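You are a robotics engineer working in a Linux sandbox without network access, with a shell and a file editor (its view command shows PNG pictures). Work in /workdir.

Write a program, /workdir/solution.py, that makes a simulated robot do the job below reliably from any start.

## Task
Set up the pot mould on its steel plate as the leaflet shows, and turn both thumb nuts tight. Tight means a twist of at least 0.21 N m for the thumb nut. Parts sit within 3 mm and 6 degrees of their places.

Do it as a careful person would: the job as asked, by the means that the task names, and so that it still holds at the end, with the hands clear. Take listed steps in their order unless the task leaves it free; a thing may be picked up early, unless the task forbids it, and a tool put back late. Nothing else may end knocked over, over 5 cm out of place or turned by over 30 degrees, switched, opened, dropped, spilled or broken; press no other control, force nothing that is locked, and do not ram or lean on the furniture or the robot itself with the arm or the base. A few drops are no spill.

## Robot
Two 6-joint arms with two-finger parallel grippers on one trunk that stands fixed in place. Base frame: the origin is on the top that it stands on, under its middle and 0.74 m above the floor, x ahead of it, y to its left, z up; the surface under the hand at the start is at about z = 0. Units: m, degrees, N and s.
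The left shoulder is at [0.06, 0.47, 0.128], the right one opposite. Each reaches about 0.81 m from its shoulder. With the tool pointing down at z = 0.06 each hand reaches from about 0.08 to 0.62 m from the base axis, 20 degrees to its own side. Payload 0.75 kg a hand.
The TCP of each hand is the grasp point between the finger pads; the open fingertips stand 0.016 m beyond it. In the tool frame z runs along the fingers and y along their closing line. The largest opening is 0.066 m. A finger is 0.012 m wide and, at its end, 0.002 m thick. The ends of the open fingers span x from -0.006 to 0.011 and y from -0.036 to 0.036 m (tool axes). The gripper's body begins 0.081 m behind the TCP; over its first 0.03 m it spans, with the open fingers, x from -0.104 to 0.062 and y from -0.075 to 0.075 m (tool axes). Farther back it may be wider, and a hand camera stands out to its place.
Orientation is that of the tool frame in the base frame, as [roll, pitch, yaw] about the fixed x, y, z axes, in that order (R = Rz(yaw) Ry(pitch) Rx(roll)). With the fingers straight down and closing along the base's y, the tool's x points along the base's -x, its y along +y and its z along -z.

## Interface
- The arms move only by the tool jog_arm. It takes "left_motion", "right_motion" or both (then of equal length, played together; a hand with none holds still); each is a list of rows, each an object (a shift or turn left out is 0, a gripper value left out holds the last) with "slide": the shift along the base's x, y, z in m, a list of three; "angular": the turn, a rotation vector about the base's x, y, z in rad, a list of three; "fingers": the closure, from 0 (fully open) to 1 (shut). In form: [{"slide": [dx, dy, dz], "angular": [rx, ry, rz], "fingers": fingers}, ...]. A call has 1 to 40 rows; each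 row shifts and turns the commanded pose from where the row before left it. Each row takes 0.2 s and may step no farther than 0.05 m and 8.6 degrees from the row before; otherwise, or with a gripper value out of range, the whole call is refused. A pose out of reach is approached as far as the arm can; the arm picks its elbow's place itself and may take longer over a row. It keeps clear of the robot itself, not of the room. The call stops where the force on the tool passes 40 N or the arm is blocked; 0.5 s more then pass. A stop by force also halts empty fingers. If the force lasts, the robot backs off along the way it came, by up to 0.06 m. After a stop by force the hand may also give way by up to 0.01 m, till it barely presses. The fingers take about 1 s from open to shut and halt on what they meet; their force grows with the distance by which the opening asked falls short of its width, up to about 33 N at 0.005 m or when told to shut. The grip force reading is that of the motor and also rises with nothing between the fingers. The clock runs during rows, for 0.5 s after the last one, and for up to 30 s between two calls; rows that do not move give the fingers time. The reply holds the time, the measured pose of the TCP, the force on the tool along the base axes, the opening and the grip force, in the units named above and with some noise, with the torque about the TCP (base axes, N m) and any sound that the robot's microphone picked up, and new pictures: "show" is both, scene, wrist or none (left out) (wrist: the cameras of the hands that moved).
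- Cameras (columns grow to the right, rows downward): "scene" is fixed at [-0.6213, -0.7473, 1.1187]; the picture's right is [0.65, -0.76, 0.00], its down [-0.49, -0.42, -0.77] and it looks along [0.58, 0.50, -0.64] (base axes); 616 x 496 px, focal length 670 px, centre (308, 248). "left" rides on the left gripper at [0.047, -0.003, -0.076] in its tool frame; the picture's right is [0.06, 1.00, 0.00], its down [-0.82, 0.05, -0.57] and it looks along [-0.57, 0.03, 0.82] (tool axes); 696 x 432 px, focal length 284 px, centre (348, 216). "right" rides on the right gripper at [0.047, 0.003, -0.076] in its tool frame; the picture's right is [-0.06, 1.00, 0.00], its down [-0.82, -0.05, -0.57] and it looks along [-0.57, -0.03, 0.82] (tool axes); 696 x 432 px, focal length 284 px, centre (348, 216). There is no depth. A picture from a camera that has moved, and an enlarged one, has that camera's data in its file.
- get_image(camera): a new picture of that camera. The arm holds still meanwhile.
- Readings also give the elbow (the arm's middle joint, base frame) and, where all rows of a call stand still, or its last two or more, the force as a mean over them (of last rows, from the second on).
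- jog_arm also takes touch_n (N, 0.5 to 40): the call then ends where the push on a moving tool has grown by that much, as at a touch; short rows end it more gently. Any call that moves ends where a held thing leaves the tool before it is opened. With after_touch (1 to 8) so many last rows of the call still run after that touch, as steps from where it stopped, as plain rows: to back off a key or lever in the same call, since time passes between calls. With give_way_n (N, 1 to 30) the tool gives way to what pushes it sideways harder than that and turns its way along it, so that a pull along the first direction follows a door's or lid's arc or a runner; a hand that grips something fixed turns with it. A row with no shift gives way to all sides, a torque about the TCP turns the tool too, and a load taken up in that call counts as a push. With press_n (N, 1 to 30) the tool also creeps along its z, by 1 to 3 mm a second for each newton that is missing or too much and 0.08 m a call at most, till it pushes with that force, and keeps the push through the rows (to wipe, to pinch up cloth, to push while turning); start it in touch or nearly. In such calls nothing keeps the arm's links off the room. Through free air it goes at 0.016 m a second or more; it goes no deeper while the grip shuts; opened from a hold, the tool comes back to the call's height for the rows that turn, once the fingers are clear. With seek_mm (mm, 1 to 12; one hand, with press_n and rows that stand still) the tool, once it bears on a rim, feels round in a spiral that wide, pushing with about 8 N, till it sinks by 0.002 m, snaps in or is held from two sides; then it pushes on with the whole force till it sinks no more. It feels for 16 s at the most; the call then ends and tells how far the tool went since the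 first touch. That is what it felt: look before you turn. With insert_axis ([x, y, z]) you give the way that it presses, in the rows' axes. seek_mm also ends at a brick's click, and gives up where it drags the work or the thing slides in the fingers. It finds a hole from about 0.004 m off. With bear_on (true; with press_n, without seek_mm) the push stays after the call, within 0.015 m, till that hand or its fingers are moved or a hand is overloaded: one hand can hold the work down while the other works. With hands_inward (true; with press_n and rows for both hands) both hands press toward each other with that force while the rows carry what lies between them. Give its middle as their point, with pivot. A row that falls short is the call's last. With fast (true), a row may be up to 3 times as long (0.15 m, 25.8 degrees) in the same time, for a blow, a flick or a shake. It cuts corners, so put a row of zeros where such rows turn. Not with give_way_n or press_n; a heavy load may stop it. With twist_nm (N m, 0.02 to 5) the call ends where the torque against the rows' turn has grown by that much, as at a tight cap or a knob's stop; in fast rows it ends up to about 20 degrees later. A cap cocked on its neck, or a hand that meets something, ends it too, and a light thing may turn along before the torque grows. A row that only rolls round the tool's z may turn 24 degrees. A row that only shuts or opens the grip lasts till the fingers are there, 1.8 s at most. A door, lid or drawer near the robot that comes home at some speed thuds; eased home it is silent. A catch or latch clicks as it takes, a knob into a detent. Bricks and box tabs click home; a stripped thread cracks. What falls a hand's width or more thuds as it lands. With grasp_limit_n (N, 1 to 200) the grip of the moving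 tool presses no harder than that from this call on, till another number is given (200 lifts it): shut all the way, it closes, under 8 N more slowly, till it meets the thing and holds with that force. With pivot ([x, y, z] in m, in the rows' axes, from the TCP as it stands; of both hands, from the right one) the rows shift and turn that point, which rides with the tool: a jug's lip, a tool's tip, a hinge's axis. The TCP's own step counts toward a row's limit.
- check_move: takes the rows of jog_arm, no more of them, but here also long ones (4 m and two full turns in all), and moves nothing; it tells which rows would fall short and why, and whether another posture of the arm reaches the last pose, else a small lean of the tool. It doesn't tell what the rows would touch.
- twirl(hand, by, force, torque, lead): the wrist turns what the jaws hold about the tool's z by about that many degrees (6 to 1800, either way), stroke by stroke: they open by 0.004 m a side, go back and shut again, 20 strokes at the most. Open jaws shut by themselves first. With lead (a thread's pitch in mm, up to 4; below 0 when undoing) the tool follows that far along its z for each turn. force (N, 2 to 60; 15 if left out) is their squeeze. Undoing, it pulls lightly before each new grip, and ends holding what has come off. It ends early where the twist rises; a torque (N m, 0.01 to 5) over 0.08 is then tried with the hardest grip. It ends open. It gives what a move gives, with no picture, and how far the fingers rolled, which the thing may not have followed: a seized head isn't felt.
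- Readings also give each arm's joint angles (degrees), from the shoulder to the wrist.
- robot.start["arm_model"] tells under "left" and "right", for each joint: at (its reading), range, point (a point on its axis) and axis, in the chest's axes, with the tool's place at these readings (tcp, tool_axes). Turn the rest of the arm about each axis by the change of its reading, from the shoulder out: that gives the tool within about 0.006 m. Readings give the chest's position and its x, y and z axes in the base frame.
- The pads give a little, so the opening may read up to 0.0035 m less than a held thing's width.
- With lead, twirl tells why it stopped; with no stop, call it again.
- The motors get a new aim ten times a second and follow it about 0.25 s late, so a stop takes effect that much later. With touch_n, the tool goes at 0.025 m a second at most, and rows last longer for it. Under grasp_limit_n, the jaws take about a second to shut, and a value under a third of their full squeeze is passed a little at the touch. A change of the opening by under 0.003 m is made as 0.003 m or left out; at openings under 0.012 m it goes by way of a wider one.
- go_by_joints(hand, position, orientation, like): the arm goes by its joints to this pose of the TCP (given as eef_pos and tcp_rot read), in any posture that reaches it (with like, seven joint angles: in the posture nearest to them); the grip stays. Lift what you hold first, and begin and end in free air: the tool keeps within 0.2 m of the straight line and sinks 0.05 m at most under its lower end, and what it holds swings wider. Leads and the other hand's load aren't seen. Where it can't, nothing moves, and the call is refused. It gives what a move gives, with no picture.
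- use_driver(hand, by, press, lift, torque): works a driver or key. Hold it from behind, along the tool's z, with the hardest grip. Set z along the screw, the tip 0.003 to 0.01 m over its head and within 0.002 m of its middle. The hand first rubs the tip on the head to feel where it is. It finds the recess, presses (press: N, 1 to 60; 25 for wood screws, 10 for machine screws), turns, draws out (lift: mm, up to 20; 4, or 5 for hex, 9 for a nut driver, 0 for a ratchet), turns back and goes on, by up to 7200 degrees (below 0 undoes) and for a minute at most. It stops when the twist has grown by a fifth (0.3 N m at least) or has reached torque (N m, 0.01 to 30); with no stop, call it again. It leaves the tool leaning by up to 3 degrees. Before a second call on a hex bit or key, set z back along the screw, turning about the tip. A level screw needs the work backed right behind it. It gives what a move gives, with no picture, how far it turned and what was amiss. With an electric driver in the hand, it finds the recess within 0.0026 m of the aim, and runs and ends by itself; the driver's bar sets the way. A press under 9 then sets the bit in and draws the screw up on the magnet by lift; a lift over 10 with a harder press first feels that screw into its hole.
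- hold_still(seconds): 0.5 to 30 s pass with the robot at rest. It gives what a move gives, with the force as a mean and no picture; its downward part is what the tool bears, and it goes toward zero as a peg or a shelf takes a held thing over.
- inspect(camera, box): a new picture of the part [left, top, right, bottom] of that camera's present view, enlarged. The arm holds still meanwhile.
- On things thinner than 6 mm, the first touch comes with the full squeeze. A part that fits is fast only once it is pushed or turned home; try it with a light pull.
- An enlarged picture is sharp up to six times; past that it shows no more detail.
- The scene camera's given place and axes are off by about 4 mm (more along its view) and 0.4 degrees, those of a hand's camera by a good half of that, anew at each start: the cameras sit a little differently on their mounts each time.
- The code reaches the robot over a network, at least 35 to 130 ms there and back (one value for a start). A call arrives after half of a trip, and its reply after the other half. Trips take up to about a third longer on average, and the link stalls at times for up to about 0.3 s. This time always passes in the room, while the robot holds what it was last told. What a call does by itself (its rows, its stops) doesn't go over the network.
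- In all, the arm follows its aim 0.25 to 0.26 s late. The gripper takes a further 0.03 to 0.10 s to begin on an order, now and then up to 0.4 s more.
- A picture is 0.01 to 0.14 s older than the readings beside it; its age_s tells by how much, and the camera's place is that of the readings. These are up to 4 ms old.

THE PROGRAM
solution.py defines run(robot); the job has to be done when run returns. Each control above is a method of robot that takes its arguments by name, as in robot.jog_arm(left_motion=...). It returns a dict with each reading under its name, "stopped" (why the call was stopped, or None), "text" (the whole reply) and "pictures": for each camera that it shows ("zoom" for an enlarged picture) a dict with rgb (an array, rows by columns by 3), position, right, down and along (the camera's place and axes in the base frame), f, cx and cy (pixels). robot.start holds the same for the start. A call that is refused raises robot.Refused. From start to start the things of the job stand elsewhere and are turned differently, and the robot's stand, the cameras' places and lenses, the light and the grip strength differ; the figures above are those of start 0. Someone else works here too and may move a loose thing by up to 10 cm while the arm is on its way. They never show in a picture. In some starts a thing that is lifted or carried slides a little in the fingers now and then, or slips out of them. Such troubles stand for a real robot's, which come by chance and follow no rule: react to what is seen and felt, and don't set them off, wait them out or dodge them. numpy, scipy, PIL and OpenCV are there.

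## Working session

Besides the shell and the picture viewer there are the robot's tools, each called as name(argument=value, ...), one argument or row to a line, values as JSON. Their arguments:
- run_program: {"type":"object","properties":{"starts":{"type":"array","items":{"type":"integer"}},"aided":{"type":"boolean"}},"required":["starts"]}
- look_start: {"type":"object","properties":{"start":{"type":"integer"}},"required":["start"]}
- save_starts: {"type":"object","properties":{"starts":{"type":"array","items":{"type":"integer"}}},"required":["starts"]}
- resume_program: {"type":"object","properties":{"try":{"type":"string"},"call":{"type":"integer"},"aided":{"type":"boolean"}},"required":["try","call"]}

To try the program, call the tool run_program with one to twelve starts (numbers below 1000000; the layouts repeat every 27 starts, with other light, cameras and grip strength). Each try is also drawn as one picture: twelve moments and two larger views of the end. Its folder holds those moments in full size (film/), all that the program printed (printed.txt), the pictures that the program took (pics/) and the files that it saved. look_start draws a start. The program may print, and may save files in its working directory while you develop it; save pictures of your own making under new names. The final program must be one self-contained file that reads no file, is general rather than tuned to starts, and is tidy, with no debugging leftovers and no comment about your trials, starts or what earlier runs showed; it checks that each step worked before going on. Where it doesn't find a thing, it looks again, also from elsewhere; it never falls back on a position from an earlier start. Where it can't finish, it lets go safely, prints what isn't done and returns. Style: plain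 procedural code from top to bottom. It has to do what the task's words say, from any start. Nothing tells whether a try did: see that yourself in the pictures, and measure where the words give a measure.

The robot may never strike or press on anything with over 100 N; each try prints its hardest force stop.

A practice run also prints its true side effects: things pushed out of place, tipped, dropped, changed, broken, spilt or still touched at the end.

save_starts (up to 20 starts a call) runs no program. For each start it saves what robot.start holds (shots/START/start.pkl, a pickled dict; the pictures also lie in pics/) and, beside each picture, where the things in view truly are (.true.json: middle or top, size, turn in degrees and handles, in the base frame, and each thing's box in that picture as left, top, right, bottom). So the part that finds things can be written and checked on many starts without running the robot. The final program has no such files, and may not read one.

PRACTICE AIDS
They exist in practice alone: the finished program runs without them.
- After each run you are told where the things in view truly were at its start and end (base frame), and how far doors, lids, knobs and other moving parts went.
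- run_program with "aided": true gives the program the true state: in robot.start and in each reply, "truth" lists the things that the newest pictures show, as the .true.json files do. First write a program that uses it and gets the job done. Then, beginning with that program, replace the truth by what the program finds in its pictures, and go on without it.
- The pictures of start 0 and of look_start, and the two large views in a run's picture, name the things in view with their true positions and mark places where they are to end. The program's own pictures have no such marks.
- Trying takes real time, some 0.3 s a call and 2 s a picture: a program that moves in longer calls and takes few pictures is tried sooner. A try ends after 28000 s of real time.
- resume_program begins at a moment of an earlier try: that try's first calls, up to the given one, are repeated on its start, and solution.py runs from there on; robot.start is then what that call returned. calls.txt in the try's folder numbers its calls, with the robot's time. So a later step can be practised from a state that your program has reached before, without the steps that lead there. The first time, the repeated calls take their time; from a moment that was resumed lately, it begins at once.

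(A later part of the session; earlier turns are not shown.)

```bash
cd /workdir && cat src/fit.py src/kin.py src/arm.py
```

```text
# ---------------------------------------------------------------- matching shapes to pictures
# A node is a pose that hangs on a parent node (or on the base frame), with or without a shape.
# A view is a picture with the node of its camera.

def node(T, shape=None, parent=None):
    return {"T": T, "shape": shape, "parent": parent}


def world(n):
    return n["T"] if n["parent"] is None else world(n["parent"]) @ n["T"]


def hangs_on(n, ancestor):
    return n is not None and (n is ancestor or hangs_on(n["parent"], ancestor))


def camera_pose(picture):
    axes = np.array([picture["right"], picture["down"], picture["along"]], float).T
    return pose(picture["position"], Rotation.from_matrix(axes).as_matrix())


def make_view(picture, camera):
    rgb = np.asarray(picture["rgb"], np.uint8)
    return {"rgb": rgb, "tone": cv2.GaussianBlur(np.log(np.float32(rgb) + 25), (0, 0), 0.7), "camera": camera,
            "f": picture["f"], "centre": np.array([picture["cx"], picture["cy"]]) - 0.5,
            "size": np.array(rgb.shape[1::-1]), "robot": [], "fields": {}}


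def project(view, points):
    """Pixels and depths of points of the base frame."""
    p = carry(inv(world(view["camera"])), points)
    return view["centre"] + view["f"] * p[..., :2] / np.maximum(p[..., 2:], 1e-3), p[..., 2]


def in_frame(view, pixels, border=2):
    return ((pixels >= border) & (pixels <= view["size"] - 1 - border)).all(-1)


def hidden(eye, points, bodies):
    """Which points the bodies hide from the eye."""
    covered = np.zeros(len(points), bool)
    rays = points - eye
    for body in bodies:
        shape, T = body["shape"], world(body)
        to_middle = carry(T, shape["middle"]) - eye
        t = np.clip(rays @ to_middle / (rays ** 2).sum(1), 0, 1)
        near = np.flatnonzero(~covered & (np.linalg.norm(t[:, None] * rays - to_middle, axis=1) < shape["radius"]))
        if len(near):
            normals, offsets = shape["planes"][:, :3], shape["planes"][:, 3] + 0.06 * MM
            d0 = normals @ carry(inv(T), eye) + offsets
            d1 = carry(inv(T), points[near]) @ normals.T + offsets
            cross = d0 / np.where(d0 == d1, 1e-12, d0 - d1)
            enter = np.where(d0 > 0, np.where(d1 > 0, 2, cross), 0)
            leave = np.where((d0 <= 0) & (d1 > 0), cross, 1)
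            enter, leave = np.maximum.reduceat(enter, shape["firsts"], 1), np.minimum.reduceat(leave, shape["firsts"], 1)
            covered[near] = ((enter > 0) & (enter < leave)).any(1)
    return covered


def outline(view, body, bodies, spacing=4.0):
    """The body's edge points that the view shows, with their tangents, in the body's frame."""
    shape, T = body["shape"], world(body)
    eye = world(view["camera"])[:3, 3]
    points, tangents = [shape["points"]], [shape["tangents"]]
    for x, radius, z0, z1 in shape["rods"]:
        away = carry(inv(T), eye)[:2] - (x, 0)
        if np.hypot(*away) > 1.2 * radius:
            z = np.arange(z0 + 0.75 * MM, z1, 1.5 * MM)
            for side in (-1, 1):
                a = np.arctan2(away[1], away[0]) + side * np.arccos(radius / np.hypot(*away))
                points.append(np.c_[0 * z + x + radius * np.cos(a), 0 * z + radius * np.sin(a), z])
                tangents.append(np.tile((0.0, 0.0, 1.0), (len(z), 1)))
    points, tangents = np.concatenate(points), np.concatenate(tangents)
    pixels, depth = project(view, carry(T, points))
    step = np.linalg.norm(project(view, carry(T, points + MM * tangents))[0] - pixels, axis=1)
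    keep = np.flatnonzero(in_frame(view, pixels, 4) & (depth > 0.01) & (step > 0.2 * MM * view["f"] / depth))
    travelled = np.cumsum(np.minimum(1.5 * step[keep] / spacing, 1))
    keep = keep[np.diff(np.floor(travelled), prepend=0) > 0]
    keep = keep[~hidden(eye, carry(T, points[keep]), bodies + view["robot"])]
    return points[keep], tangents[keep]


def edge_normals(view, T, points, tangents):
    pixels = project(view, carry(T, points))[0]
    d = project(view, carry(T, points + 0.2 * MM * tangents))[0] - pixels
    return pixels, np.c_[-d[:, 1], d[:, 0]] / np.linalg.norm(d, axis=1, keepdims=True)


def sample(image, pixels):
    pixels = pixels.astype(np.float32)
    return cv2.remap(image, pixels[..., 0], pixels[..., 1], cv2.INTER_LINEAR, borderMode=cv2.BORDER_REPLICATE)


def edge_offsets(view, pixels, normals, reach):
    """Offsets along the normals of the likeliest few edges, and how clear each is (0 to 1)."""
    steps = np.arange(-np.ceil(reach) - 4, np.ceil(reach) + 5)
    line = pixels[:, None] + steps[:, None] * normals[:, None]
    side = normals[:, None, ::-1] * (1, -1)
    profile = sum(sample(view["tone"], line + k * side) for k in (-1.5, 0, 1.5)) / 3
    slope = (profile[:, 2:] - profile[:, :-2]) / 2
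    strength = np.linalg.norm(slope, axis=2)
    before, here, after = strength[:, 2:-4], strength[:, 3:-3], strength[:, 4:-2]
    sharp = here - np.minimum(strength[:, :-6], strength[:, 6:])
    offsets = steps[4:-4] + np.clip((after - before) / (2 * np.maximum(2 * here - before - after, 1e-6)), -0.5, 0.5)
    clear = np.where((here >= before) & (here > after), sharp ** 2 / (sharp ** 2 + 0.03 ** 2) * (sharp > 0.008), 0)
    best = np.argsort(-clear * np.exp(-0.5 * (offsets / reach) ** 2), 1)[:, :4]
    return np.take_along_axis(offsets, best, 1), np.take_along_axis(clear, best, 1)


def fit(views, targets, bodies, free, reaches):
    """Move the free nodes until the targets' edges lie on the edges in the views.

    free lists (node, its expected pose, six standard deviations); bodies may hide edges; reaches
    are the shrinking search distances in mm. Gives the covariance of the free nodes and, for each
    target, the share of its shown edge points that were matched and their number."""
    prior = np.concatenate([sigma for _, _, sigma in free]) ** -2.0
    for reach in reaches:
        found = []
        for view in views:
            for k, target in enumerate(targets):
                points, tangents = outline(view, target, bodies)
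                if len(points):
                    pixels, normals = edge_normals(view, world(target), points, tangents)
                    scale = view["f"] * MM / np.median(project(view, carry(world(target), points))[1])
                    width = max(reach * scale, 1.5)
                    offsets, clear = edge_offsets(view, pixels, normals, width)
                    found.append((view, k, points, normals, (pixels * normals).sum(1)[:, None] + offsets, clear, width, scale))
        for narrowing in (0.6, 0.45, 0.35):
            H = np.diag(prior)
            g = prior * np.concatenate([gap(n["T"], expected) for n, expected, _ in free])
            matched = np.zeros((len(targets), 2))
            for view, k, points, normals, places, clear, width, scale in found:
                p = carry(world(targets[k]), points)
                pixels, depth = project(view, p)
                misses = places - (pixels * normals).sum(1)[:, None]
                likely = clear * np.exp(-0.5 * (misses / (narrowing * width)) ** 2)
                total = likely.sum(1)
                miss = (likely * misses).sum(1) / (total + 1e-9)
                weight = total / (total + 0.25) / (1.0 + (0.3 * scale) ** 2)
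                pull = np.c_[normals * view["f"], -((pixels - view["centre"]) * normals).sum(1)] / depth[:, None]
                pull = pull @ world(view["camera"])[:3, :3].T
                J = np.zeros((len(p), len(prior)))
                for i, (n, _, _) in enumerate(free):
                    sign = hangs_on(targets[k], n) - hangs_on(view["camera"], n)
                    if sign:
                        axes = np.eye(3) if n["parent"] is None else world(n["parent"])[:3, :3]
                        J[:, 6 * i:6 * i + 6] = sign * np.c_[pull @ axes, np.cross(p - world(n)[:3, 3], pull) @ axes]
                H += J.T @ (J * weight[:, None])
                g += J.T @ (weight * miss)
                matched[k] += ((clear > 0.2) & (abs(misses) < max(1.0, 0.4 * scale))).any(1).sum(), len(p)
            change = np.linalg.solve(H, g)
            for i, (n, _, _) in enumerate(free):
                n["T"] = nudged(n["T"], change[6 * i:6 * i + 6])
    return np.linalg.inv(H), matched[:, 0] / np.maximum(matched[:, 1], 1), matched[:, 1]


def edge_field(view, blur):
    """How strong an edge lies near each pixel, for eight directions of its normal."""
    if blur not in view["fields"]:
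        tone = cv2.GaussianBlur(view["tone"], (0, 0), 0.6)
        gx, gy = cv2.Sobel(tone, -1, 1, 0, scale=1 / 8), cv2.Sobel(tone, -1, 0, 1, scale=1 / 8)
        xx, xy, yy = (gx * gx).sum(2), (gx * gy).sum(2), (gy * gy).sum(2)
        strength = np.sqrt(xx + yy)
        strength = np.maximum(strength - cv2.morphologyEx(strength, cv2.MORPH_OPEN, np.ones((5, 5), np.uint8)), 0)
        strength = strength ** 2 / (strength ** 2 + 0.03 ** 2)
        direction = np.arctan2(2 * xy, xx - yy) / 2
        disc = cv2.getStructuringElement(cv2.MORPH_ELLIPSE, (2 * int(blur) + 1,) * 2)
        layers = [strength * np.cos(direction - k * np.pi / 8) ** 16 for k in range(8)]
        view["fields"][blur] = np.array([cv2.GaussianBlur(cv2.dilate(np.uint8(255 * a), disc), (0, 0), 0.5 + blur / 2)
                                         for a in layers])
    return view["fields"][blur]


def edge_scores(view, body, bodies, poses, blur, most=300):
    """The summed edge support for the body at each of these poses near its own, and the number of points."""
    points, tangents = outline(view, body, bodies)
    if not len(points):
        return np.zeros(len(poses)), 0
    some = np.linspace(0, len(points) - 1, min(most, len(points))).astype(int)
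    normals = edge_normals(view, world(body), points[some], tangents[some])[1]
    layer = np.round(np.arctan2(normals[:, 1], normals[:, 0]) * 8 / np.pi).astype(int) % 8
    pixels = project(view, carry_all(poses, points[some]))[0]
    u = np.clip(np.round(pixels), 0, view["size"] - 1).astype(int)
    support = edge_field(view, blur)[layer, u[..., 1], u[..., 0]] * in_frame(view, pixels)
    return support.mean(1) / 255 * len(points), len(points)


def pose_grid(T, pivot, *ranges):
    """Poses round T: every mix of these shifts (mm) and turns (degrees) about the pivot."""
    d = np.stack(np.meshgrid(*ranges, indexing="ij"), -1).reshape(-1, 6)
    R = turn(np.radians(d[:, 3:]))
    poses = np.tile(np.eye(4), (len(d), 1, 1))
    poses[:, :3, :3] = R @ T[:3, :3]
    poses[:, :3, 3] = R @ (T[:3, 3] - pivot) + pivot + d[:, :3] * MM
    return poses
# ---------------------------------------------------------------- the arms' geometry
# Joints, the same for both arms (rad): waist, shoulder, elbow, forearm roll, wrist bend, tool roll.

SHOULDER = {"left": np.array([0.06, 0.47, 0.128]), "right": np.array([0.06, -0.47, 0.128])}
UPPER_ARM, ELBOW_OFFSET, FOREARM, WRIST_TO_TCP = 0.3, 0.06, 0.3, 0.1998


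def joint_frames(side, q):
    """The frames after each joint, and last that of the tool."""
    links = [(SHOULDER[side], 2), ((0, 0, 0), 1), ((ELBOW_OFFSET, 0, UPPER_ARM), 1), ((0, 0, FOREARM), 2),
             ((0, 0, 0), 1), ((0, 0, 0), 2)]
    T, frames = np.eye(4), []
    for (shift, axis), angle in zip(links, q):
        c, s = np.cos(angle), np.sin(angle)
        T = T @ pose(shift, [[c, -s, 0], [s, c, 0], [0, 0, 1]] if axis == 2 else [[c, 0, s], [0, 1, 0], [-s, 0, c]])
        frames.append(T)
    return frames + [T @ pose((0, 0, WRIST_TO_TCP))]


def tool_pose(side, q):
    return joint_frames(side, q)[-1]


def joints_for(side, T):
    """The joints that give this tool pose, elbow up and wrist bent down, or None out of reach."""
    x, y, z = T[:3, 3] - WRIST_TO_TCP * T[:3, 2] - SHOULDER[side]
    upper, crook = np.hypot(UPPER_ARM, ELBOW_OFFSET), np.arctan2(ELBOW_OFFSET, UPPER_ARM)
    cosine = (x * x + y * y + z * z - upper ** 2 - FOREARM ** 2) / (2 * upper * FOREARM)
    if abs(cosine) > 1:
        return None
    bend = np.arccos(cosine)
    rise = np.arctan2(np.hypot(x, y), z) - np.arctan2(FOREARM * np.sin(bend), upper + FOREARM * cosine)
    q = np.array([np.arctan2(y, x), rise - crook, bend + crook, 0, 0, 0])
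    M = joint_frames(side, q[:3])[2][:3, :3].T @ T[:3, :3]
    q[3:] = np.arctan2(M[1, 2], M[0, 2]), np.arccos(np.clip(M[2, 2], -1, 1)), np.arctan2(M[2, 1], -M[2, 0])
    return q
# ---------------------------------------------------------------- the arms' state and plain moves
# An arm's "q" are its true joints: those that it reads plus the errors found by sight. Its "trim"
# is what the last look showed the hand to be off from there.

FRICTION = np.radians([0.1, 0.73, 0.35, 0.03, 0.05, 0.1])
FULL_OPENING = 0.066
ARMS, THINGS, CELL = {}, [], {}


class Failed(Exception):
    """The job can't be finished."""


class Dropped(Exception):
    """A part has left the fingers."""


def read_pose(reply, side):
    angles = Rotation.from_euler("xyz", reply[side + "_tcp_rot"], degrees=True)
    return pose(reply[side + "_eef_pos"], angles.as_matrix())


def new_arm(side, start):
    hand, read = node(pose(), HAND_SHAPE), read_pose(start, side)
    mount = inv(read) @ camera_pose(start["pictures"][side])
    joints = joints_for(side, read)
    arm = {"side": side, "hand": hand, "given mount": mount, "camera": node(mount, None, hand),
           "fingers": {s: node(pose(), FINGERS[s], hand) for s in FINGERS}, "held": None,
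           "opening": FULL_OPENING, "errors": np.zeros(12), "trim": pose(),
           "read": joints, "command": joints, "aim": joints, "way": np.ones(6), "bias": np.zeros(6)}
    update_arm(arm, read)
    return arm


def other_arm(arm):
    return ARMS["right" if arm["side"] == "left" else "left"]


def true_pose(side, read, errors):
    return tool_pose(side, read + errors[:6]) @ nudged(pose(), errors[6:])


def update_arm(arm, read=None):
    joints = None if read is None else joints_for(arm["side"], read)
    if joints is not None:
        arm["read"] = joints
    arm["q"] = arm["read"] + arm["errors"][:6]
    arm["hand"]["T"] = arm["trim"] @ true_pose(arm["side"], arm["read"], arm["errors"])
    for s, finger in arm["fingers"].items():
        finger["T"] = pose((0, s * arm["opening"] / 2, 0))


def keep_trim(arm):
    """Go on from the pose at which the hand was just seen."""
    arm["trim"] = arm["hand"]["T"] @ inv(true_pose(arm["side"], arm["read"], arm["errors"]))


def joints_to(arm, T):
    """The true joints that bring the hand to this pose."""
    q = joints_for(arm["side"], inv(arm["trim"]) @ T @ inv(nudged(pose(), arm["errors"][6:])))
    if q is None:
        raise Failed("a pose is out of reach")
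    return q


def take_reply(reply):
    for side, arm in ARMS.items():
        arm["opening"] = reply[side + "_gripper_width"]
        update_arm(arm, read_pose(reply, side))
        arm["twist"] = read_pose(reply, side)[:3, 2] @ reply[side + "_torque"]
    CELL["time"] = reply["time_s"]  #DEV
    CELL["reply"] = reply  #DEV


def rows_between(side, a, b, stride):
    count = 1
    while True:
        poses = [tool_pose(side, a + (b - a) * k / count) for k in range(count + 1)]
        steps = np.array([gap(A, B) for A, B in zip(poses, poses[1:])])
        excess = max(np.linalg.norm(steps[:, :3], axis=1).max() / stride,
                     np.linalg.norm(steps[:, 3:], axis=1).max() / min(0.14, 0.03 + 5 * stride))
        if excess <= 1:
            return [{"slide": step[:3].tolist(), "angular": step[3:].tolist()} for step in steps]
        count = max(count + 1, int(count * excess))


def move(arm, waypoints, stride=0.03, learn=1.0, opening=None, turning=True, **stops):
    """Lead the arm through these joints, making up for friction and sag. Tells whether it went all the way.

    learn is the part of the remaining error that later moves take for sag. Without turning, friction
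    is made up for as in the last move, so that the joints only ease off."""
    side, rows = arm["side"], []
    for q in waypoints:
        aim = q - arm["errors"][:6]
        arm["way"] = np.where((abs(aim - arm["aim"]) > 4e-4) & turning, np.sign(aim - arm["aim"]), arm["way"])
        command = aim + arm["bias"] + FRICTION * arm["way"]
        rows += rows_between(side, arm["command"], command, stride)
        arm["aim"], arm["command"] = aim, command
    if opening is not None:
        rows[0]["fingers"] = float(np.clip(1 - opening / FULL_OPENING, 0, 1))
    rows.append({})
    for first in range(0, len(rows), 40):
        reply = CELL["robot"].jog_arm(**{side + "_motion": rows[first:first + 40]}, **stops)
        take_reply(reply)
        log_move(arm, rows, reply)  #DEV
        if reply["stopped"] or "out of reach" in reply["text"]:
            arm["aim"] = arm["command"] = arm["read"]
            if arm["held"]:
                set_fingers(arm, 0)
            return False
    if arm["held"] and arm["opening"] < 0.003:
        raise Dropped(arm)
    arm["bias"] = arm["bias"] + learn * np.clip(arm["aim"] - arm["read"], -0.04, 0.04)
    return True


def aimed_pose(arm):
    return arm["trim"] @ true_pose(arm["side"], arm["aim"], arm["errors"])


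def slide(arm, goal, stride=0.01, learn=0.0):
    """Move the hand in a straight line."""
    start = aimed_pose(arm)
    d = gap(start, goal)
    count = int(max(np.linalg.norm(d[:3]), 0.15 * np.linalg.norm(d[3:])) / stride) + 1
    shares = np.r_[0.25, 1:count + 1] / count
    return move(arm, [joints_to(arm, nudged(start, d * share)) for share in shares], 2 * stride, learn)


def sideways_miss(arm, goal, points):
    """How far these points of the tool frame lie beside their places at the goal."""
    return np.linalg.norm((carry(arm["hand"]["T"], points) - carry(goal, points))[:, :2], axis=1).max()


def settle(arm, goal, points, tolerance):
    """Come down on the goal with every joint sliding, again and again, till the points are over their places."""
    q, above = joints_to(arm, goal), joints_to(arm, lifted(goal, 0.01))
    run_up = above - np.where(q >= above - 4e-4, 1, -1) * np.radians(0.55)
    for attempt in range(7):
        move(arm, [run_up, run_up, above, above, (above + q) / 2, q], 0.008, 0.7 if attempt else 1.0)
        miss = max(sideways_miss(arm, goal, points), abs(gap(arm["hand"]["T"], goal)[2]) / 3)
        log("   settle", fmt(gap(goal, arm["hand"]["T"])), f"miss {miss * 1e3:.2f}")  #DEV
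        if miss < tolerance * (1 + 0.15 * attempt):
            return


def set_fingers(arm, opening):
    row = {"fingers": float(np.clip(1 - opening / FULL_OPENING, 0, 1))}
    take_reply(CELL["robot"].jog_arm(**{arm["side"] + "_motion": [row, {}, {}]}))
    log_move(arm, [row], CELL["reply"])  #DEV
    if arm["held"] and arm["opening"] < 0.003:
        raise Dropped(arm)
```

```bash
cd /workdir && cat src/room.py src/plan.py src/survey.py src/dev.py
```

```text
# ---------------------------------------------------------------- keeping clear
# The moving arm is covered by balls (x, y, z, radius), which are tried against the shapes.

LOWEST_JOINTS = np.radians([-165, -90, 42, -115, 14, -166])
HIGHEST_JOINTS = np.radians([165, 63, 160, 115, 119, 166])
LEVERS = np.array([0.55, 0.55, 0.45, 0.22, 0.28, 0.13])
SIDE_LIMIT = 0.6
TRAVEL_ROOM = 0.016


def balls(xs, ys, zs, radius):
    return np.array([(x, y, z, radius) for x in xs for y in ys for z in zs], float) * MM


UPPER_ARM_BALLS = np.r_[balls([0], [-30, 30], [160, 205, 250, 297], 27), balls([58], [-30, 30], [297], 27)]
FOREARM_BALLS = balls([0], [0], [50, 100, 150, 200, 250, 300], 50)
HAND_BALLS = np.r_[balls([-20, 20], [-58, -20, 20, 58], [-97, -120], 21), balls([0], [0], [-160], 48),
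                   balls([-58, -84], [-7, 7], [-99, -127], 25), balls([47], [0], [-90], 21)]
FINGER_BALLS = MM * np.array([(x, y, 15 - d, 1) for d in (0, 7, 14, 22, 31, 42, 56, 75)
                              for x in np.linspace(max(min(-5, -0.39 * d), -30), min(10 + 0.26 * d, 32), 3)
                              for y in (1, min(1 + 0.38 * d, 27))])


def moved_balls(T, some):
    return np.c_[carry(T, some[:, :3]), some[:, 3]]


def gripper_balls(opening):
    finger = FINGER_BALLS + (0, opening / 2, 0, 0)
    return np.r_[HAND_BALLS, finger, finger * (1, -1, 1, 1)]


def load_balls(shape, in_hand):
    points = np.r_[shape["corners"][::2], shape["points"][::8]]
    return moved_balls(in_hand, np.c_[points, np.zeros(len(points))])


def arm_bodies(arm, q=None):
    """The arm's shapes with its load, as it stands or at these joints."""
    frames = joint_frames(arm["side"], arm["q"] if q is None else q)
    bodies = [arm["hand"], *arm["fingers"].values()] + ([arm["held"]] if arm["held"] else [])
    if q is not None:
        bodies = [node(frames[6] @ inv(arm["hand"]["T"]) @ world(body), body["shape"]) for body in bodies]
    return bodies + [node(frames[1], UPPER_ARM_SHAPE), node(frames[2], FOREARM_SHAPE)]


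def standing(*but):
    """The fixtures and all known things that no hand holds."""
    left_out = [arm["held"] for arm in ARMS.values()] + list(but)
    return [CELL["fixtures"]] + [t for t in THINGS if t["T"] is not None and not any(t is u for u in left_out)]


def room_between(some, bodies):
    """The least distance of the balls from the bodies, up to 5 cm."""
    least = 0.05
    for body in bodies:
        shape = body["shape"]
        p = carry(inv(world(body)), some[:, :3])
        near = np.linalg.norm(p - shape["middle"], axis=1) - some[:, 3] < shape["radius"] + least
        if near.any():
            depth = p[near] @ shape["planes"][:, :3].T + shape["planes"][:, 3]
            least = min(least, (np.maximum.reduceat(depth, shape["firsts"], 1).min(1) - some[near, 3]).min())
    return least


def room_at(side, q, tool_balls, bodies, spare=0.0):
    """How far the arm keeps from the bodies (less the spare), the table, the room's walls and itself."""
    frames = joint_frames(side, q)
    upper, tool = moved_balls(frames[1], UPPER_ARM_BALLS), moved_balls(frames[6], tool_balls)
    some = np.r_[upper, moved_balls(frames[2], FOREARM_BALLS), tool]
    table = (some[:, 2] - some[:, 3])[len(upper):] - CELL["floor"]
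    walls = np.minimum(SIDE_LIMIT - some[:, 1], CELL["back limit"] - some[:, 0]) - some[:, 3]
    return min(room_between(some, bodies) - spare, 3 * table.min(), walls.min() + TRAVEL_ROOM,
               room_between(tool, [node(frames[1], UPPER_ARM_SHAPE)]))


def reachable(side, T):
    """The joints for this tool pose if they are well within their ranges, else None."""
    q = joints_for(side, T)
    return q if q is not None and (q > LOWEST_JOINTS).all() and (q < HIGHEST_JOINTS).all() else None


def carried_balls(arm):
    held = arm["held"]
    some = gripper_balls(arm["opening"])
    return some if held is None else np.r_[some, load_balls(held["shape"], held["T"])]


def route(arm, goal):
    """Joints to pass through on a clear way to the goal, or None."""
    side, start, some = arm["side"], arm["q"], carried_balls(arm)
    bodies = standing() + arm_bodies(other_arm(arm))
    tight = [(q, room_at(side, q, some, bodies) - 0.003) for q in (start, goal)]

    def length(*stops):
        return np.linalg.norm(np.diff(stops, axis=0) * LEVERS, axis=1).sum()

    def clear(q):
        needed = min([TRAVEL_ROOM] + [room + 0.15 * length(q, end) for end, room in tight])
        return room_at(side, q, some, bodies) >= needed

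    def open_between(a, b):
        shares = np.linspace(0, 1, int(length(a, b) / 0.014) + 2)
        return all(clear(a + (b - a) * share) for k in range(4) for share in shares[(2 + k) % 4::4])

    if open_between(start, goal):
        return [goal]
    random = np.random.default_rng(0)
    vias = start + random.uniform(-0.1, 1.1, (260, 1)) * (goal - start)
    vias += random.normal(size=(260, 6)) * random.uniform(0.1, 0.7, (260, 1)) + (0, -0.1, -0.15, 0, 0, 0)
    from_start, to_goal = [], []
    for via in sorted(np.clip(vias, LOWEST_JOINTS, HIGHEST_JOINTS), key=lambda q: length(start, q, goal)):
        if not clear(via):
            continue
        leaves, arrives = open_between(start, via), open_between(via, goal)
        if leaves and arrives:
            return [via, goal]
        from_start += [via] * leaves
        to_goal += [via] * arrives
    pairs = sorted(((a, b) for a in from_start for b in to_goal), key=lambda pair: length(start, *pair, goal))
    return next(([a, b, goal] for a, b in pairs[:150] if open_between(a, b)), None)


def eased(a, b):
    return [a + (b - a) * t * t * (3 - 2 * t) for t in np.linspace(0, 1, 8)[1:]]


def travel(arm, goal, opening=None):
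    """Go to these joints by a clear way. Tells whether the arm got there."""
    arm["trim"] = pose()
    update_arm(arm)
    for _ in range(3):
        stops = route(arm, goal)
        if stops is None:
            log("  no route", arm["side"], np.degrees(arm["q"]).round(), np.degrees(goal).round())  #DEV
            return False
        if move(arm, [q for a, b in zip([arm["q"]] + stops, stops) for q in eased(a, b)], opening=opening):
            return True
    return False


def raised(arm, inward, shoulder=-18, elbow=85, bend=105, roll=0):
    """The joints of a posture high over the table, swung inward by this many degrees."""
    return np.radians([-inward if arm["side"] == "left" else inward, shoulder, elbow, 0, bend, roll])


def make_way(arm, bodies):
    """Take the arm to a resting posture clear of these bodies."""
    for angles in itertools.product((15, 0, 35, -20), (-18, -5, -35), (85, 65, 105), (105, 70)):
        q = raised(arm, *angles)
        if room_at(arm["side"], q, carried_balls(arm), standing() + bodies, 0.025) >= TRAVEL_ROOM and travel(arm, q):
            return
    raise Failed(f"the {arm['side']} arm finds no clear way")
# ---------------------------------------------------------------- choosing grips and viewpoints

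PAD = np.array([2, 0, 6]) * MM
SIGHT_LEAN = 10
# For each kind: the width between the pads, the further opening that frees it, the places for the
# pads' middle with a cost for each, and the headings of the tool's x.
GRIPS = {
    "core": (56, 10, [((0, 0, 33), 0)], (0, 180)),
    "long wall": (12, 7, [((x, 0, 50), abs(x) / 25) for x in (0, -15, 15, -30, 30)], (0, 180)),
    "end wall": (10, 6, [((x, 0, 54), abs(x) / 20) for x in (0, -12, 12)], (0, 180)),
    "collar": (24, 8, [((0, y, 11.5), 0) for y in (-73, 73)], (90, 270)),
    "bar": (26, 10, [((x, 0, 12.5), abs(x) / 15) for x in (0, -15, 15)], (0, 180)),
    "pin": (17.8, 10, [((0, 0, 57), 0)], range(0, 360, 30)),
    "nut": (29.6, 9, [((0, 0, 17), 0)], np.arange(22.5, 360, 45)),
}
TILTS = (0, -10, 10, -20, 20, -28, 28, -36, 36, -44, 44)


def grips_of(kind):
    """Tool poses in the part's frame, each with its cost."""
    _, _, places, headings = GRIPS[kind]
    return [(pose(np.array(place) * MM + (0, 0, abs(tilt) * 0.02 * MM)) @ spin("z", heading) @ spin("y", tilt)
             @ spin("x", 180) @ pose(-PAD), cost + (tilt / 25) ** 2)
            for place, cost in places for heading in headings for tilt in TILTS]


def strain(q):
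    """A cost that grows as the joints near the ends of their ranges."""
    slack = np.degrees(np.minimum(q - LOWEST_JOINTS, HIGHEST_JOINTS - q))
    return (np.maximum(1 - slack / 18, 0) ** 2).sum() + (q[3] / 1.5) ** 2 + 0.2 * (q[5] / np.pi) ** 2


def way_up(side, part, place, grip, opening, room, rise):
    """The joints from the grip on a part at this place straight up into the open, or None if that way isn't clear."""
    gripper, bodies = gripper_balls(opening), standing(part)
    loaded = np.r_[gripper, gripper_balls(FULL_OPENING), load_balls(part["shape"], inv(grip))]
    path = []
    for height in np.arange(0, 0.17, 0.012):
        q = reachable(side, lifted(place @ grip, height))
        if q is None or room_at(side, q, gripper, bodies) < min(room + 0.05 * height, TRAVEL_ROOM):
            return None
        path.append(q)
        if height >= rise and room_at(side, q, loaded, bodies) >= TRAVEL_ROOM:
            return path
    return None


def best_move(part, start, ends, sides=("left", "right"), most_tilt=90):
    """The easiest way for one hand to take the part from the start to one of the ends, or None."""
    width, release = np.array(GRIPS[part["kind"]][:2]) * MM
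    options = []
    for side in sides:
        for number, (grip, cost) in enumerate(grips_of(part["kind"])):
            first = reachable(side, lifted(start @ grip, 0.05))
            for end in ends if first is not None else ():
                last = reachable(side, lifted(end @ grip, 0.05))
                if last is not None and 180 - lean_of(end @ grip) <= most_tilt:
                    total = cost + strain(first) + strain(last) + 0.1 * abs(first[5] - last[5])
                    options.append((total, side, number, grip, end))
    options.sort(key=lambda option: option[0])
    best = None
    for spare, room, extra in ((0.016, 0.005, 0), (0.008, 0.002, 1.0)):
        opening, ways = min(width + spare, FULL_OPENING), {}
        for cost, side, number, grip, end in options[:200]:
            if best and cost + extra >= best["cost"]:
                break
            if (side, number) not in ways:
                ways[side, number] = way_up(side, part, start, grip, opening, room, 0.06)
            down = ways[side, number] and way_up(side, part, end, grip, width + release, 0.0008, 0.048)
            if down:
                best = {"cost": cost + extra, "side": side, "grip": grip, "end": end, "opening": opening,
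                        "up": ways[side, number], "down": down}
    return best


def free_spots(part):
    """Places on the table between the arms with room for the part and the fingers, the nearest first."""
    bodies = standing(part)
    spots = [flat(x, y, yaw) for x in np.arange(0.12, 0.5, 0.035) for y in np.arange(-0.2, 0.25, 0.035)
             for yaw in ((0,) if part["kind"] in ("pin", "nut") else (0, 45, 90, 135))]
    spots.sort(key=lambda T: max(np.linalg.norm(T[:2, 3] - shoulder[:2]) for shoulder in SHOULDER.values()))
    around = load_balls(part["shape"], pose())
    return [T for T in spots if T[0, 3] < CELL["back limit"] - 0.12 and room_between(moved_balls(T, around), bodies) > 0.03]


def plan_move(part, seats, most_tilt=90):
    """The next move of the part: to one of its seats, or first to a spot from which that is easier."""
    start = world(part)
    best = best_move(part, start, seats, most_tilt=most_tilt)
    if best:
        best["seated"] = True
    for spot in free_spots(part)[:40] if not best or best["cost"] > 3.5 else ():
        turns = range(0, 360, 45) if part["kind"] in ("pin", "nut") else (0, 180)
        onward = best_move(part, spot, seats, most_tilt=most_tilt)
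        if not onward or (best and onward["cost"] + 2.5 > best["cost"]):
            continue
        first = best_move(part, start, [spot @ spin("z", yaw) for yaw in turns])
        if first and (not best or first["cost"] + onward["cost"] + 2.5 < best["cost"]):
            best = dict(first, cost=first["cost"] + onward["cost"] + 2.5, seated=False)
            if best["cost"] < 4:
                break
    return best


def outward(arm, point):
    """The heading from the arm's shoulder to the point."""
    return np.degrees(np.arctan2(*(point - SHOULDER[arm["side"]])[1::-1]))


def viewpoint(arm, points, distance, dip, heading, bodies, roll=0):
    """Joints at which the camera sees the points past its fingers, about from this distance, dip and heading."""
    side, some, mount = arm["side"], carried_balls(arm), arm["camera"]["T"]
    middle, options = (points.min(0) + points.max(0)) / 2, []
    for swing, drop, stretch, twist in itertools.product((0, -18, 18, -40, 40, -75, 75), (0, -12, 12, -27, 27, 42),
                                                         (1, 0.8, 1.25), (0, -35, 35, -80, 80)):
        sight = pose(middle) @ spin("z", heading + swing) @ spin("y", 90 + dip + drop) @ pose((0, 0, -distance * stretch))
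        tool = sight @ spin("z", roll + twist) @ spin("y", SIGHT_LEAN) @ pose(-mount[:3, 3])
        q = reachable(side, tool)
        if q is not None:
            cost = (swing / 30) ** 2 + (drop / 25) ** 2 + ((stretch - 1) / 0.3) ** 2 + (twist / 70) ** 2 + strain(q)
            options.append((cost, q, tool))
    tall = [body for body in bodies if corners_of(body)[:, 2].max() > 0.125]
    best = (np.inf, None)
    for cost, q, tool in sorted(options, key=lambda option: option[0])[:300]:
        if cost < best[0] and room_at(side, q, some, bodies, 0.015) >= TRAVEL_ROOM:
            lens = dict(CELL["lenses"][side], camera=node(tool @ mount))
            fingers = [node(tool @ finger["T"], finger["shape"]) for finger in arm["fingers"].values()]
            seen = in_frame(lens, project(lens, points)[0], 8) & ~hidden((tool @ mount)[:3, 3], points, tall + fingers)
            if seen.any() and cost + 5 * (1 - seen.mean()) < best[0]:
                best = cost + 5 * (1 - seen.mean()), q
    return best[1]
# ---------------------------------------------------------------- getting to know the table

KINDS = ("plate", "leaflet", "collar", "core", "end wall", "end wall", "bar", "holder", "long wall", "long wall",
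         "pin", "pin", "nut", "nut")
TABLE = np.array([(x, y, z) for x in (-0.15, 0.65) for y in (-0.45, 0.55) for z in (0, 0.1)])
OVER_ALL, OVER_PARTS = 0.28, 0.12


def first_look():
    """Find the plate and the leaflet with the hands high over everything. Gives the views."""
    plate, leaflet = THINGS[:2]
    views = []
    for arm in ARMS.values():
        drawn_in = np.where([0, 1, 1, 0, 1, 0], raised(arm, 0), arm["q"])
        move(arm, eased(arm["q"], drawn_in))
    for inward in (40, 65, 15, 85):
        arrived = [arm for arm in ARMS.values() if travel(arm, raised(arm, inward))]
        scene, shots = snapshot(snap("scene", TABLE)), [snap(arm["side"]) for arm in arrived]
        for arm, shot in zip(arrived, shots):
            fit_mount(arm, [shot])
        for view in [scene] + [snapshot(shot) for shot in shots]:
            if CELL["sightings"] or find(plate, [view], roughly=view is not scene):
                views += [view for arm, shot in zip(arrived, shots) for view in sight_plate(arm, shot, 9)]
            if CELL["sightings"]:
                break
        views.append(scene)
        if CELL["sightings"] and find_leaflet(leaflet, views):
            CELL["back limit"], CELL["floor"] = corners_of(leaflet)[:, 0].max(), OVER_PARTS
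            return views
    raise Failed("the plate and the leaflet can't be made out")


def align_scene():
    """Find how the scene camera really stands from the plate and the leaflet in its view."""
    plate, leaflet, camera = *THINGS[:2], CELL["lenses"]["scene"]["camera"]
    view, given = snap("scene", corners_of(plate, leaflet)), camera["T"]
    angles, bodies = ranged(1.5, 0.15), all_bodies()[1:]
    grid = pose_grid(pose(), given[:3, 3], [0], [0], [0], angles, angles, angles[::2])
    camera["T"] = inv(grid[edge_scores(view, plate, bodies, grid @ plate["T"], 2, 150)[0].argmax()]) @ given
    free = [(camera, given, spread(6, 0.5)), (leaflet, leaflet["T"], spread((4, 4, 0.1), (0.05, 0.05, 1)))]
    result = fit([view], [plate, leaflet], bodies, free, [8, 5, 3, 2])
    log("scene", fmt(gap(given, camera["T"])), result[1].round(2), result[2])  #DEV
    keep(view, [plate, leaflet], "scene")  #DEV


def look_round(inward, roll):
    """Views of the table by both hands, from high up."""
    arrived = [arm for arm in ARMS.values() if travel(arm, raised(arm, inward, roll=roll), FULL_OPENING)]
    return [snapshot(snap(arm["side"])) for arm in arrived]
import pickle, time
LOG=open('log.txt','w'); KEPT=[0]
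def log(*a): print(f"[{CELL.get('time',0):.0f}]",*a,file=LOG,flush=True)
def fmt(d): return ' '.join(f'{x:5.1f}' for x in d[:3]*1e3)+' /'+' '.join(f'{x:5.1f}' for x in np.degrees(d[3:]))
def log_move(arm,rows,reply):
    odd=[l for l in reply['text'].split('\n') if not l.startswith(('left_','right_','time_s','chest','stops so far','hardest press','head pan')) and 'joints allow' not in l]
    if odd: log('  !!',arm['side'],len(rows),odd)
def keep(view,targets,tag):
    im=np.clip(view['rgb'],0,255).astype(np.uint8).copy(); bodies=all_bodies(); cols=((0,255,0),(255,0,255),(0,255,255),(255,255,0))
    for k,t in enumerate(targets):
        pts,tan=outline(view,t,bodies)
        if len(pts):
            for a in np.round(project(view,carry(world(t),pts))[0]).astype(int): im[a[1],a[0]]=cols[min(k,1)]
    KEPT[0]+=1; cv2.imwrite(f'k{KEPT[0]:03d}_{tag}.png',im[...,::-1]); LOG.write(f'k{KEPT[0]} ')
def spy(part,always=False):
    if part is None or 'truth' not in CELL['robot'].start or not(always or part['kind'] in SPY): return ''
    T=CELL['robot'].get_image(camera='scene')['truth']; m=middle_of(part)
    t=min(T,key=lambda t:np.linalg.norm(np.array(t['centre'])-m)+(0 if part['kind'].split()[0] in t['name'] else 1))
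    return f"TRUE {t['name']} {t['centre']} yaw {t['yaw']} tilt {t['tilt']} {t['foot_top_z']}"
SPY=('nut',)

class Counting:
    def __init__(s,r,n=0): s.r=r; s.n=n; s.start=r.start; s.Refused=r.Refused
    def __getattr__(s,name):
        def call(**k):
            s.n+=1; return getattr(s.r,name)(**k)
        return call
def checkpoint():
    n=CELL['robot'].n; log('CK',n)
    cell={k:v for k,v in CELL.items() if k not in('robot','reply')}
    cell['lenses']={k:{a:b for a,b in v.items() if not isinstance(a,tuple) and a not in('rgb','tone')} for k,v in CELL['lenses'].items()}
    pickle.dump((ARMS,THINGS,cell),open(f'ck{n}.pkl','wb'))
_run=run
RESUME=None
def run(robot):
    t0=time.time()
    try:
        if RESUME is None: _run(Counting(robot))
        else:
            a,t,c=pickle.load(open(f'/workdir/{RESUME[0]}/ck{RESUME[1]}.pkl','rb'))
            ARMS.update(a); THINGS[:]=t; CELL.update(c); CELL['robot']=Counting(robot,RESUME[1])
            for x in THINGS: x['shape']=SHAPES[x['kind']]
            try: assemble()
            except Failed as e: print('Not done:',e); log('FAILED',e)
    finally:
        log('END real',round(time.time()-t0),'cpu',round(time.process_time()))
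```

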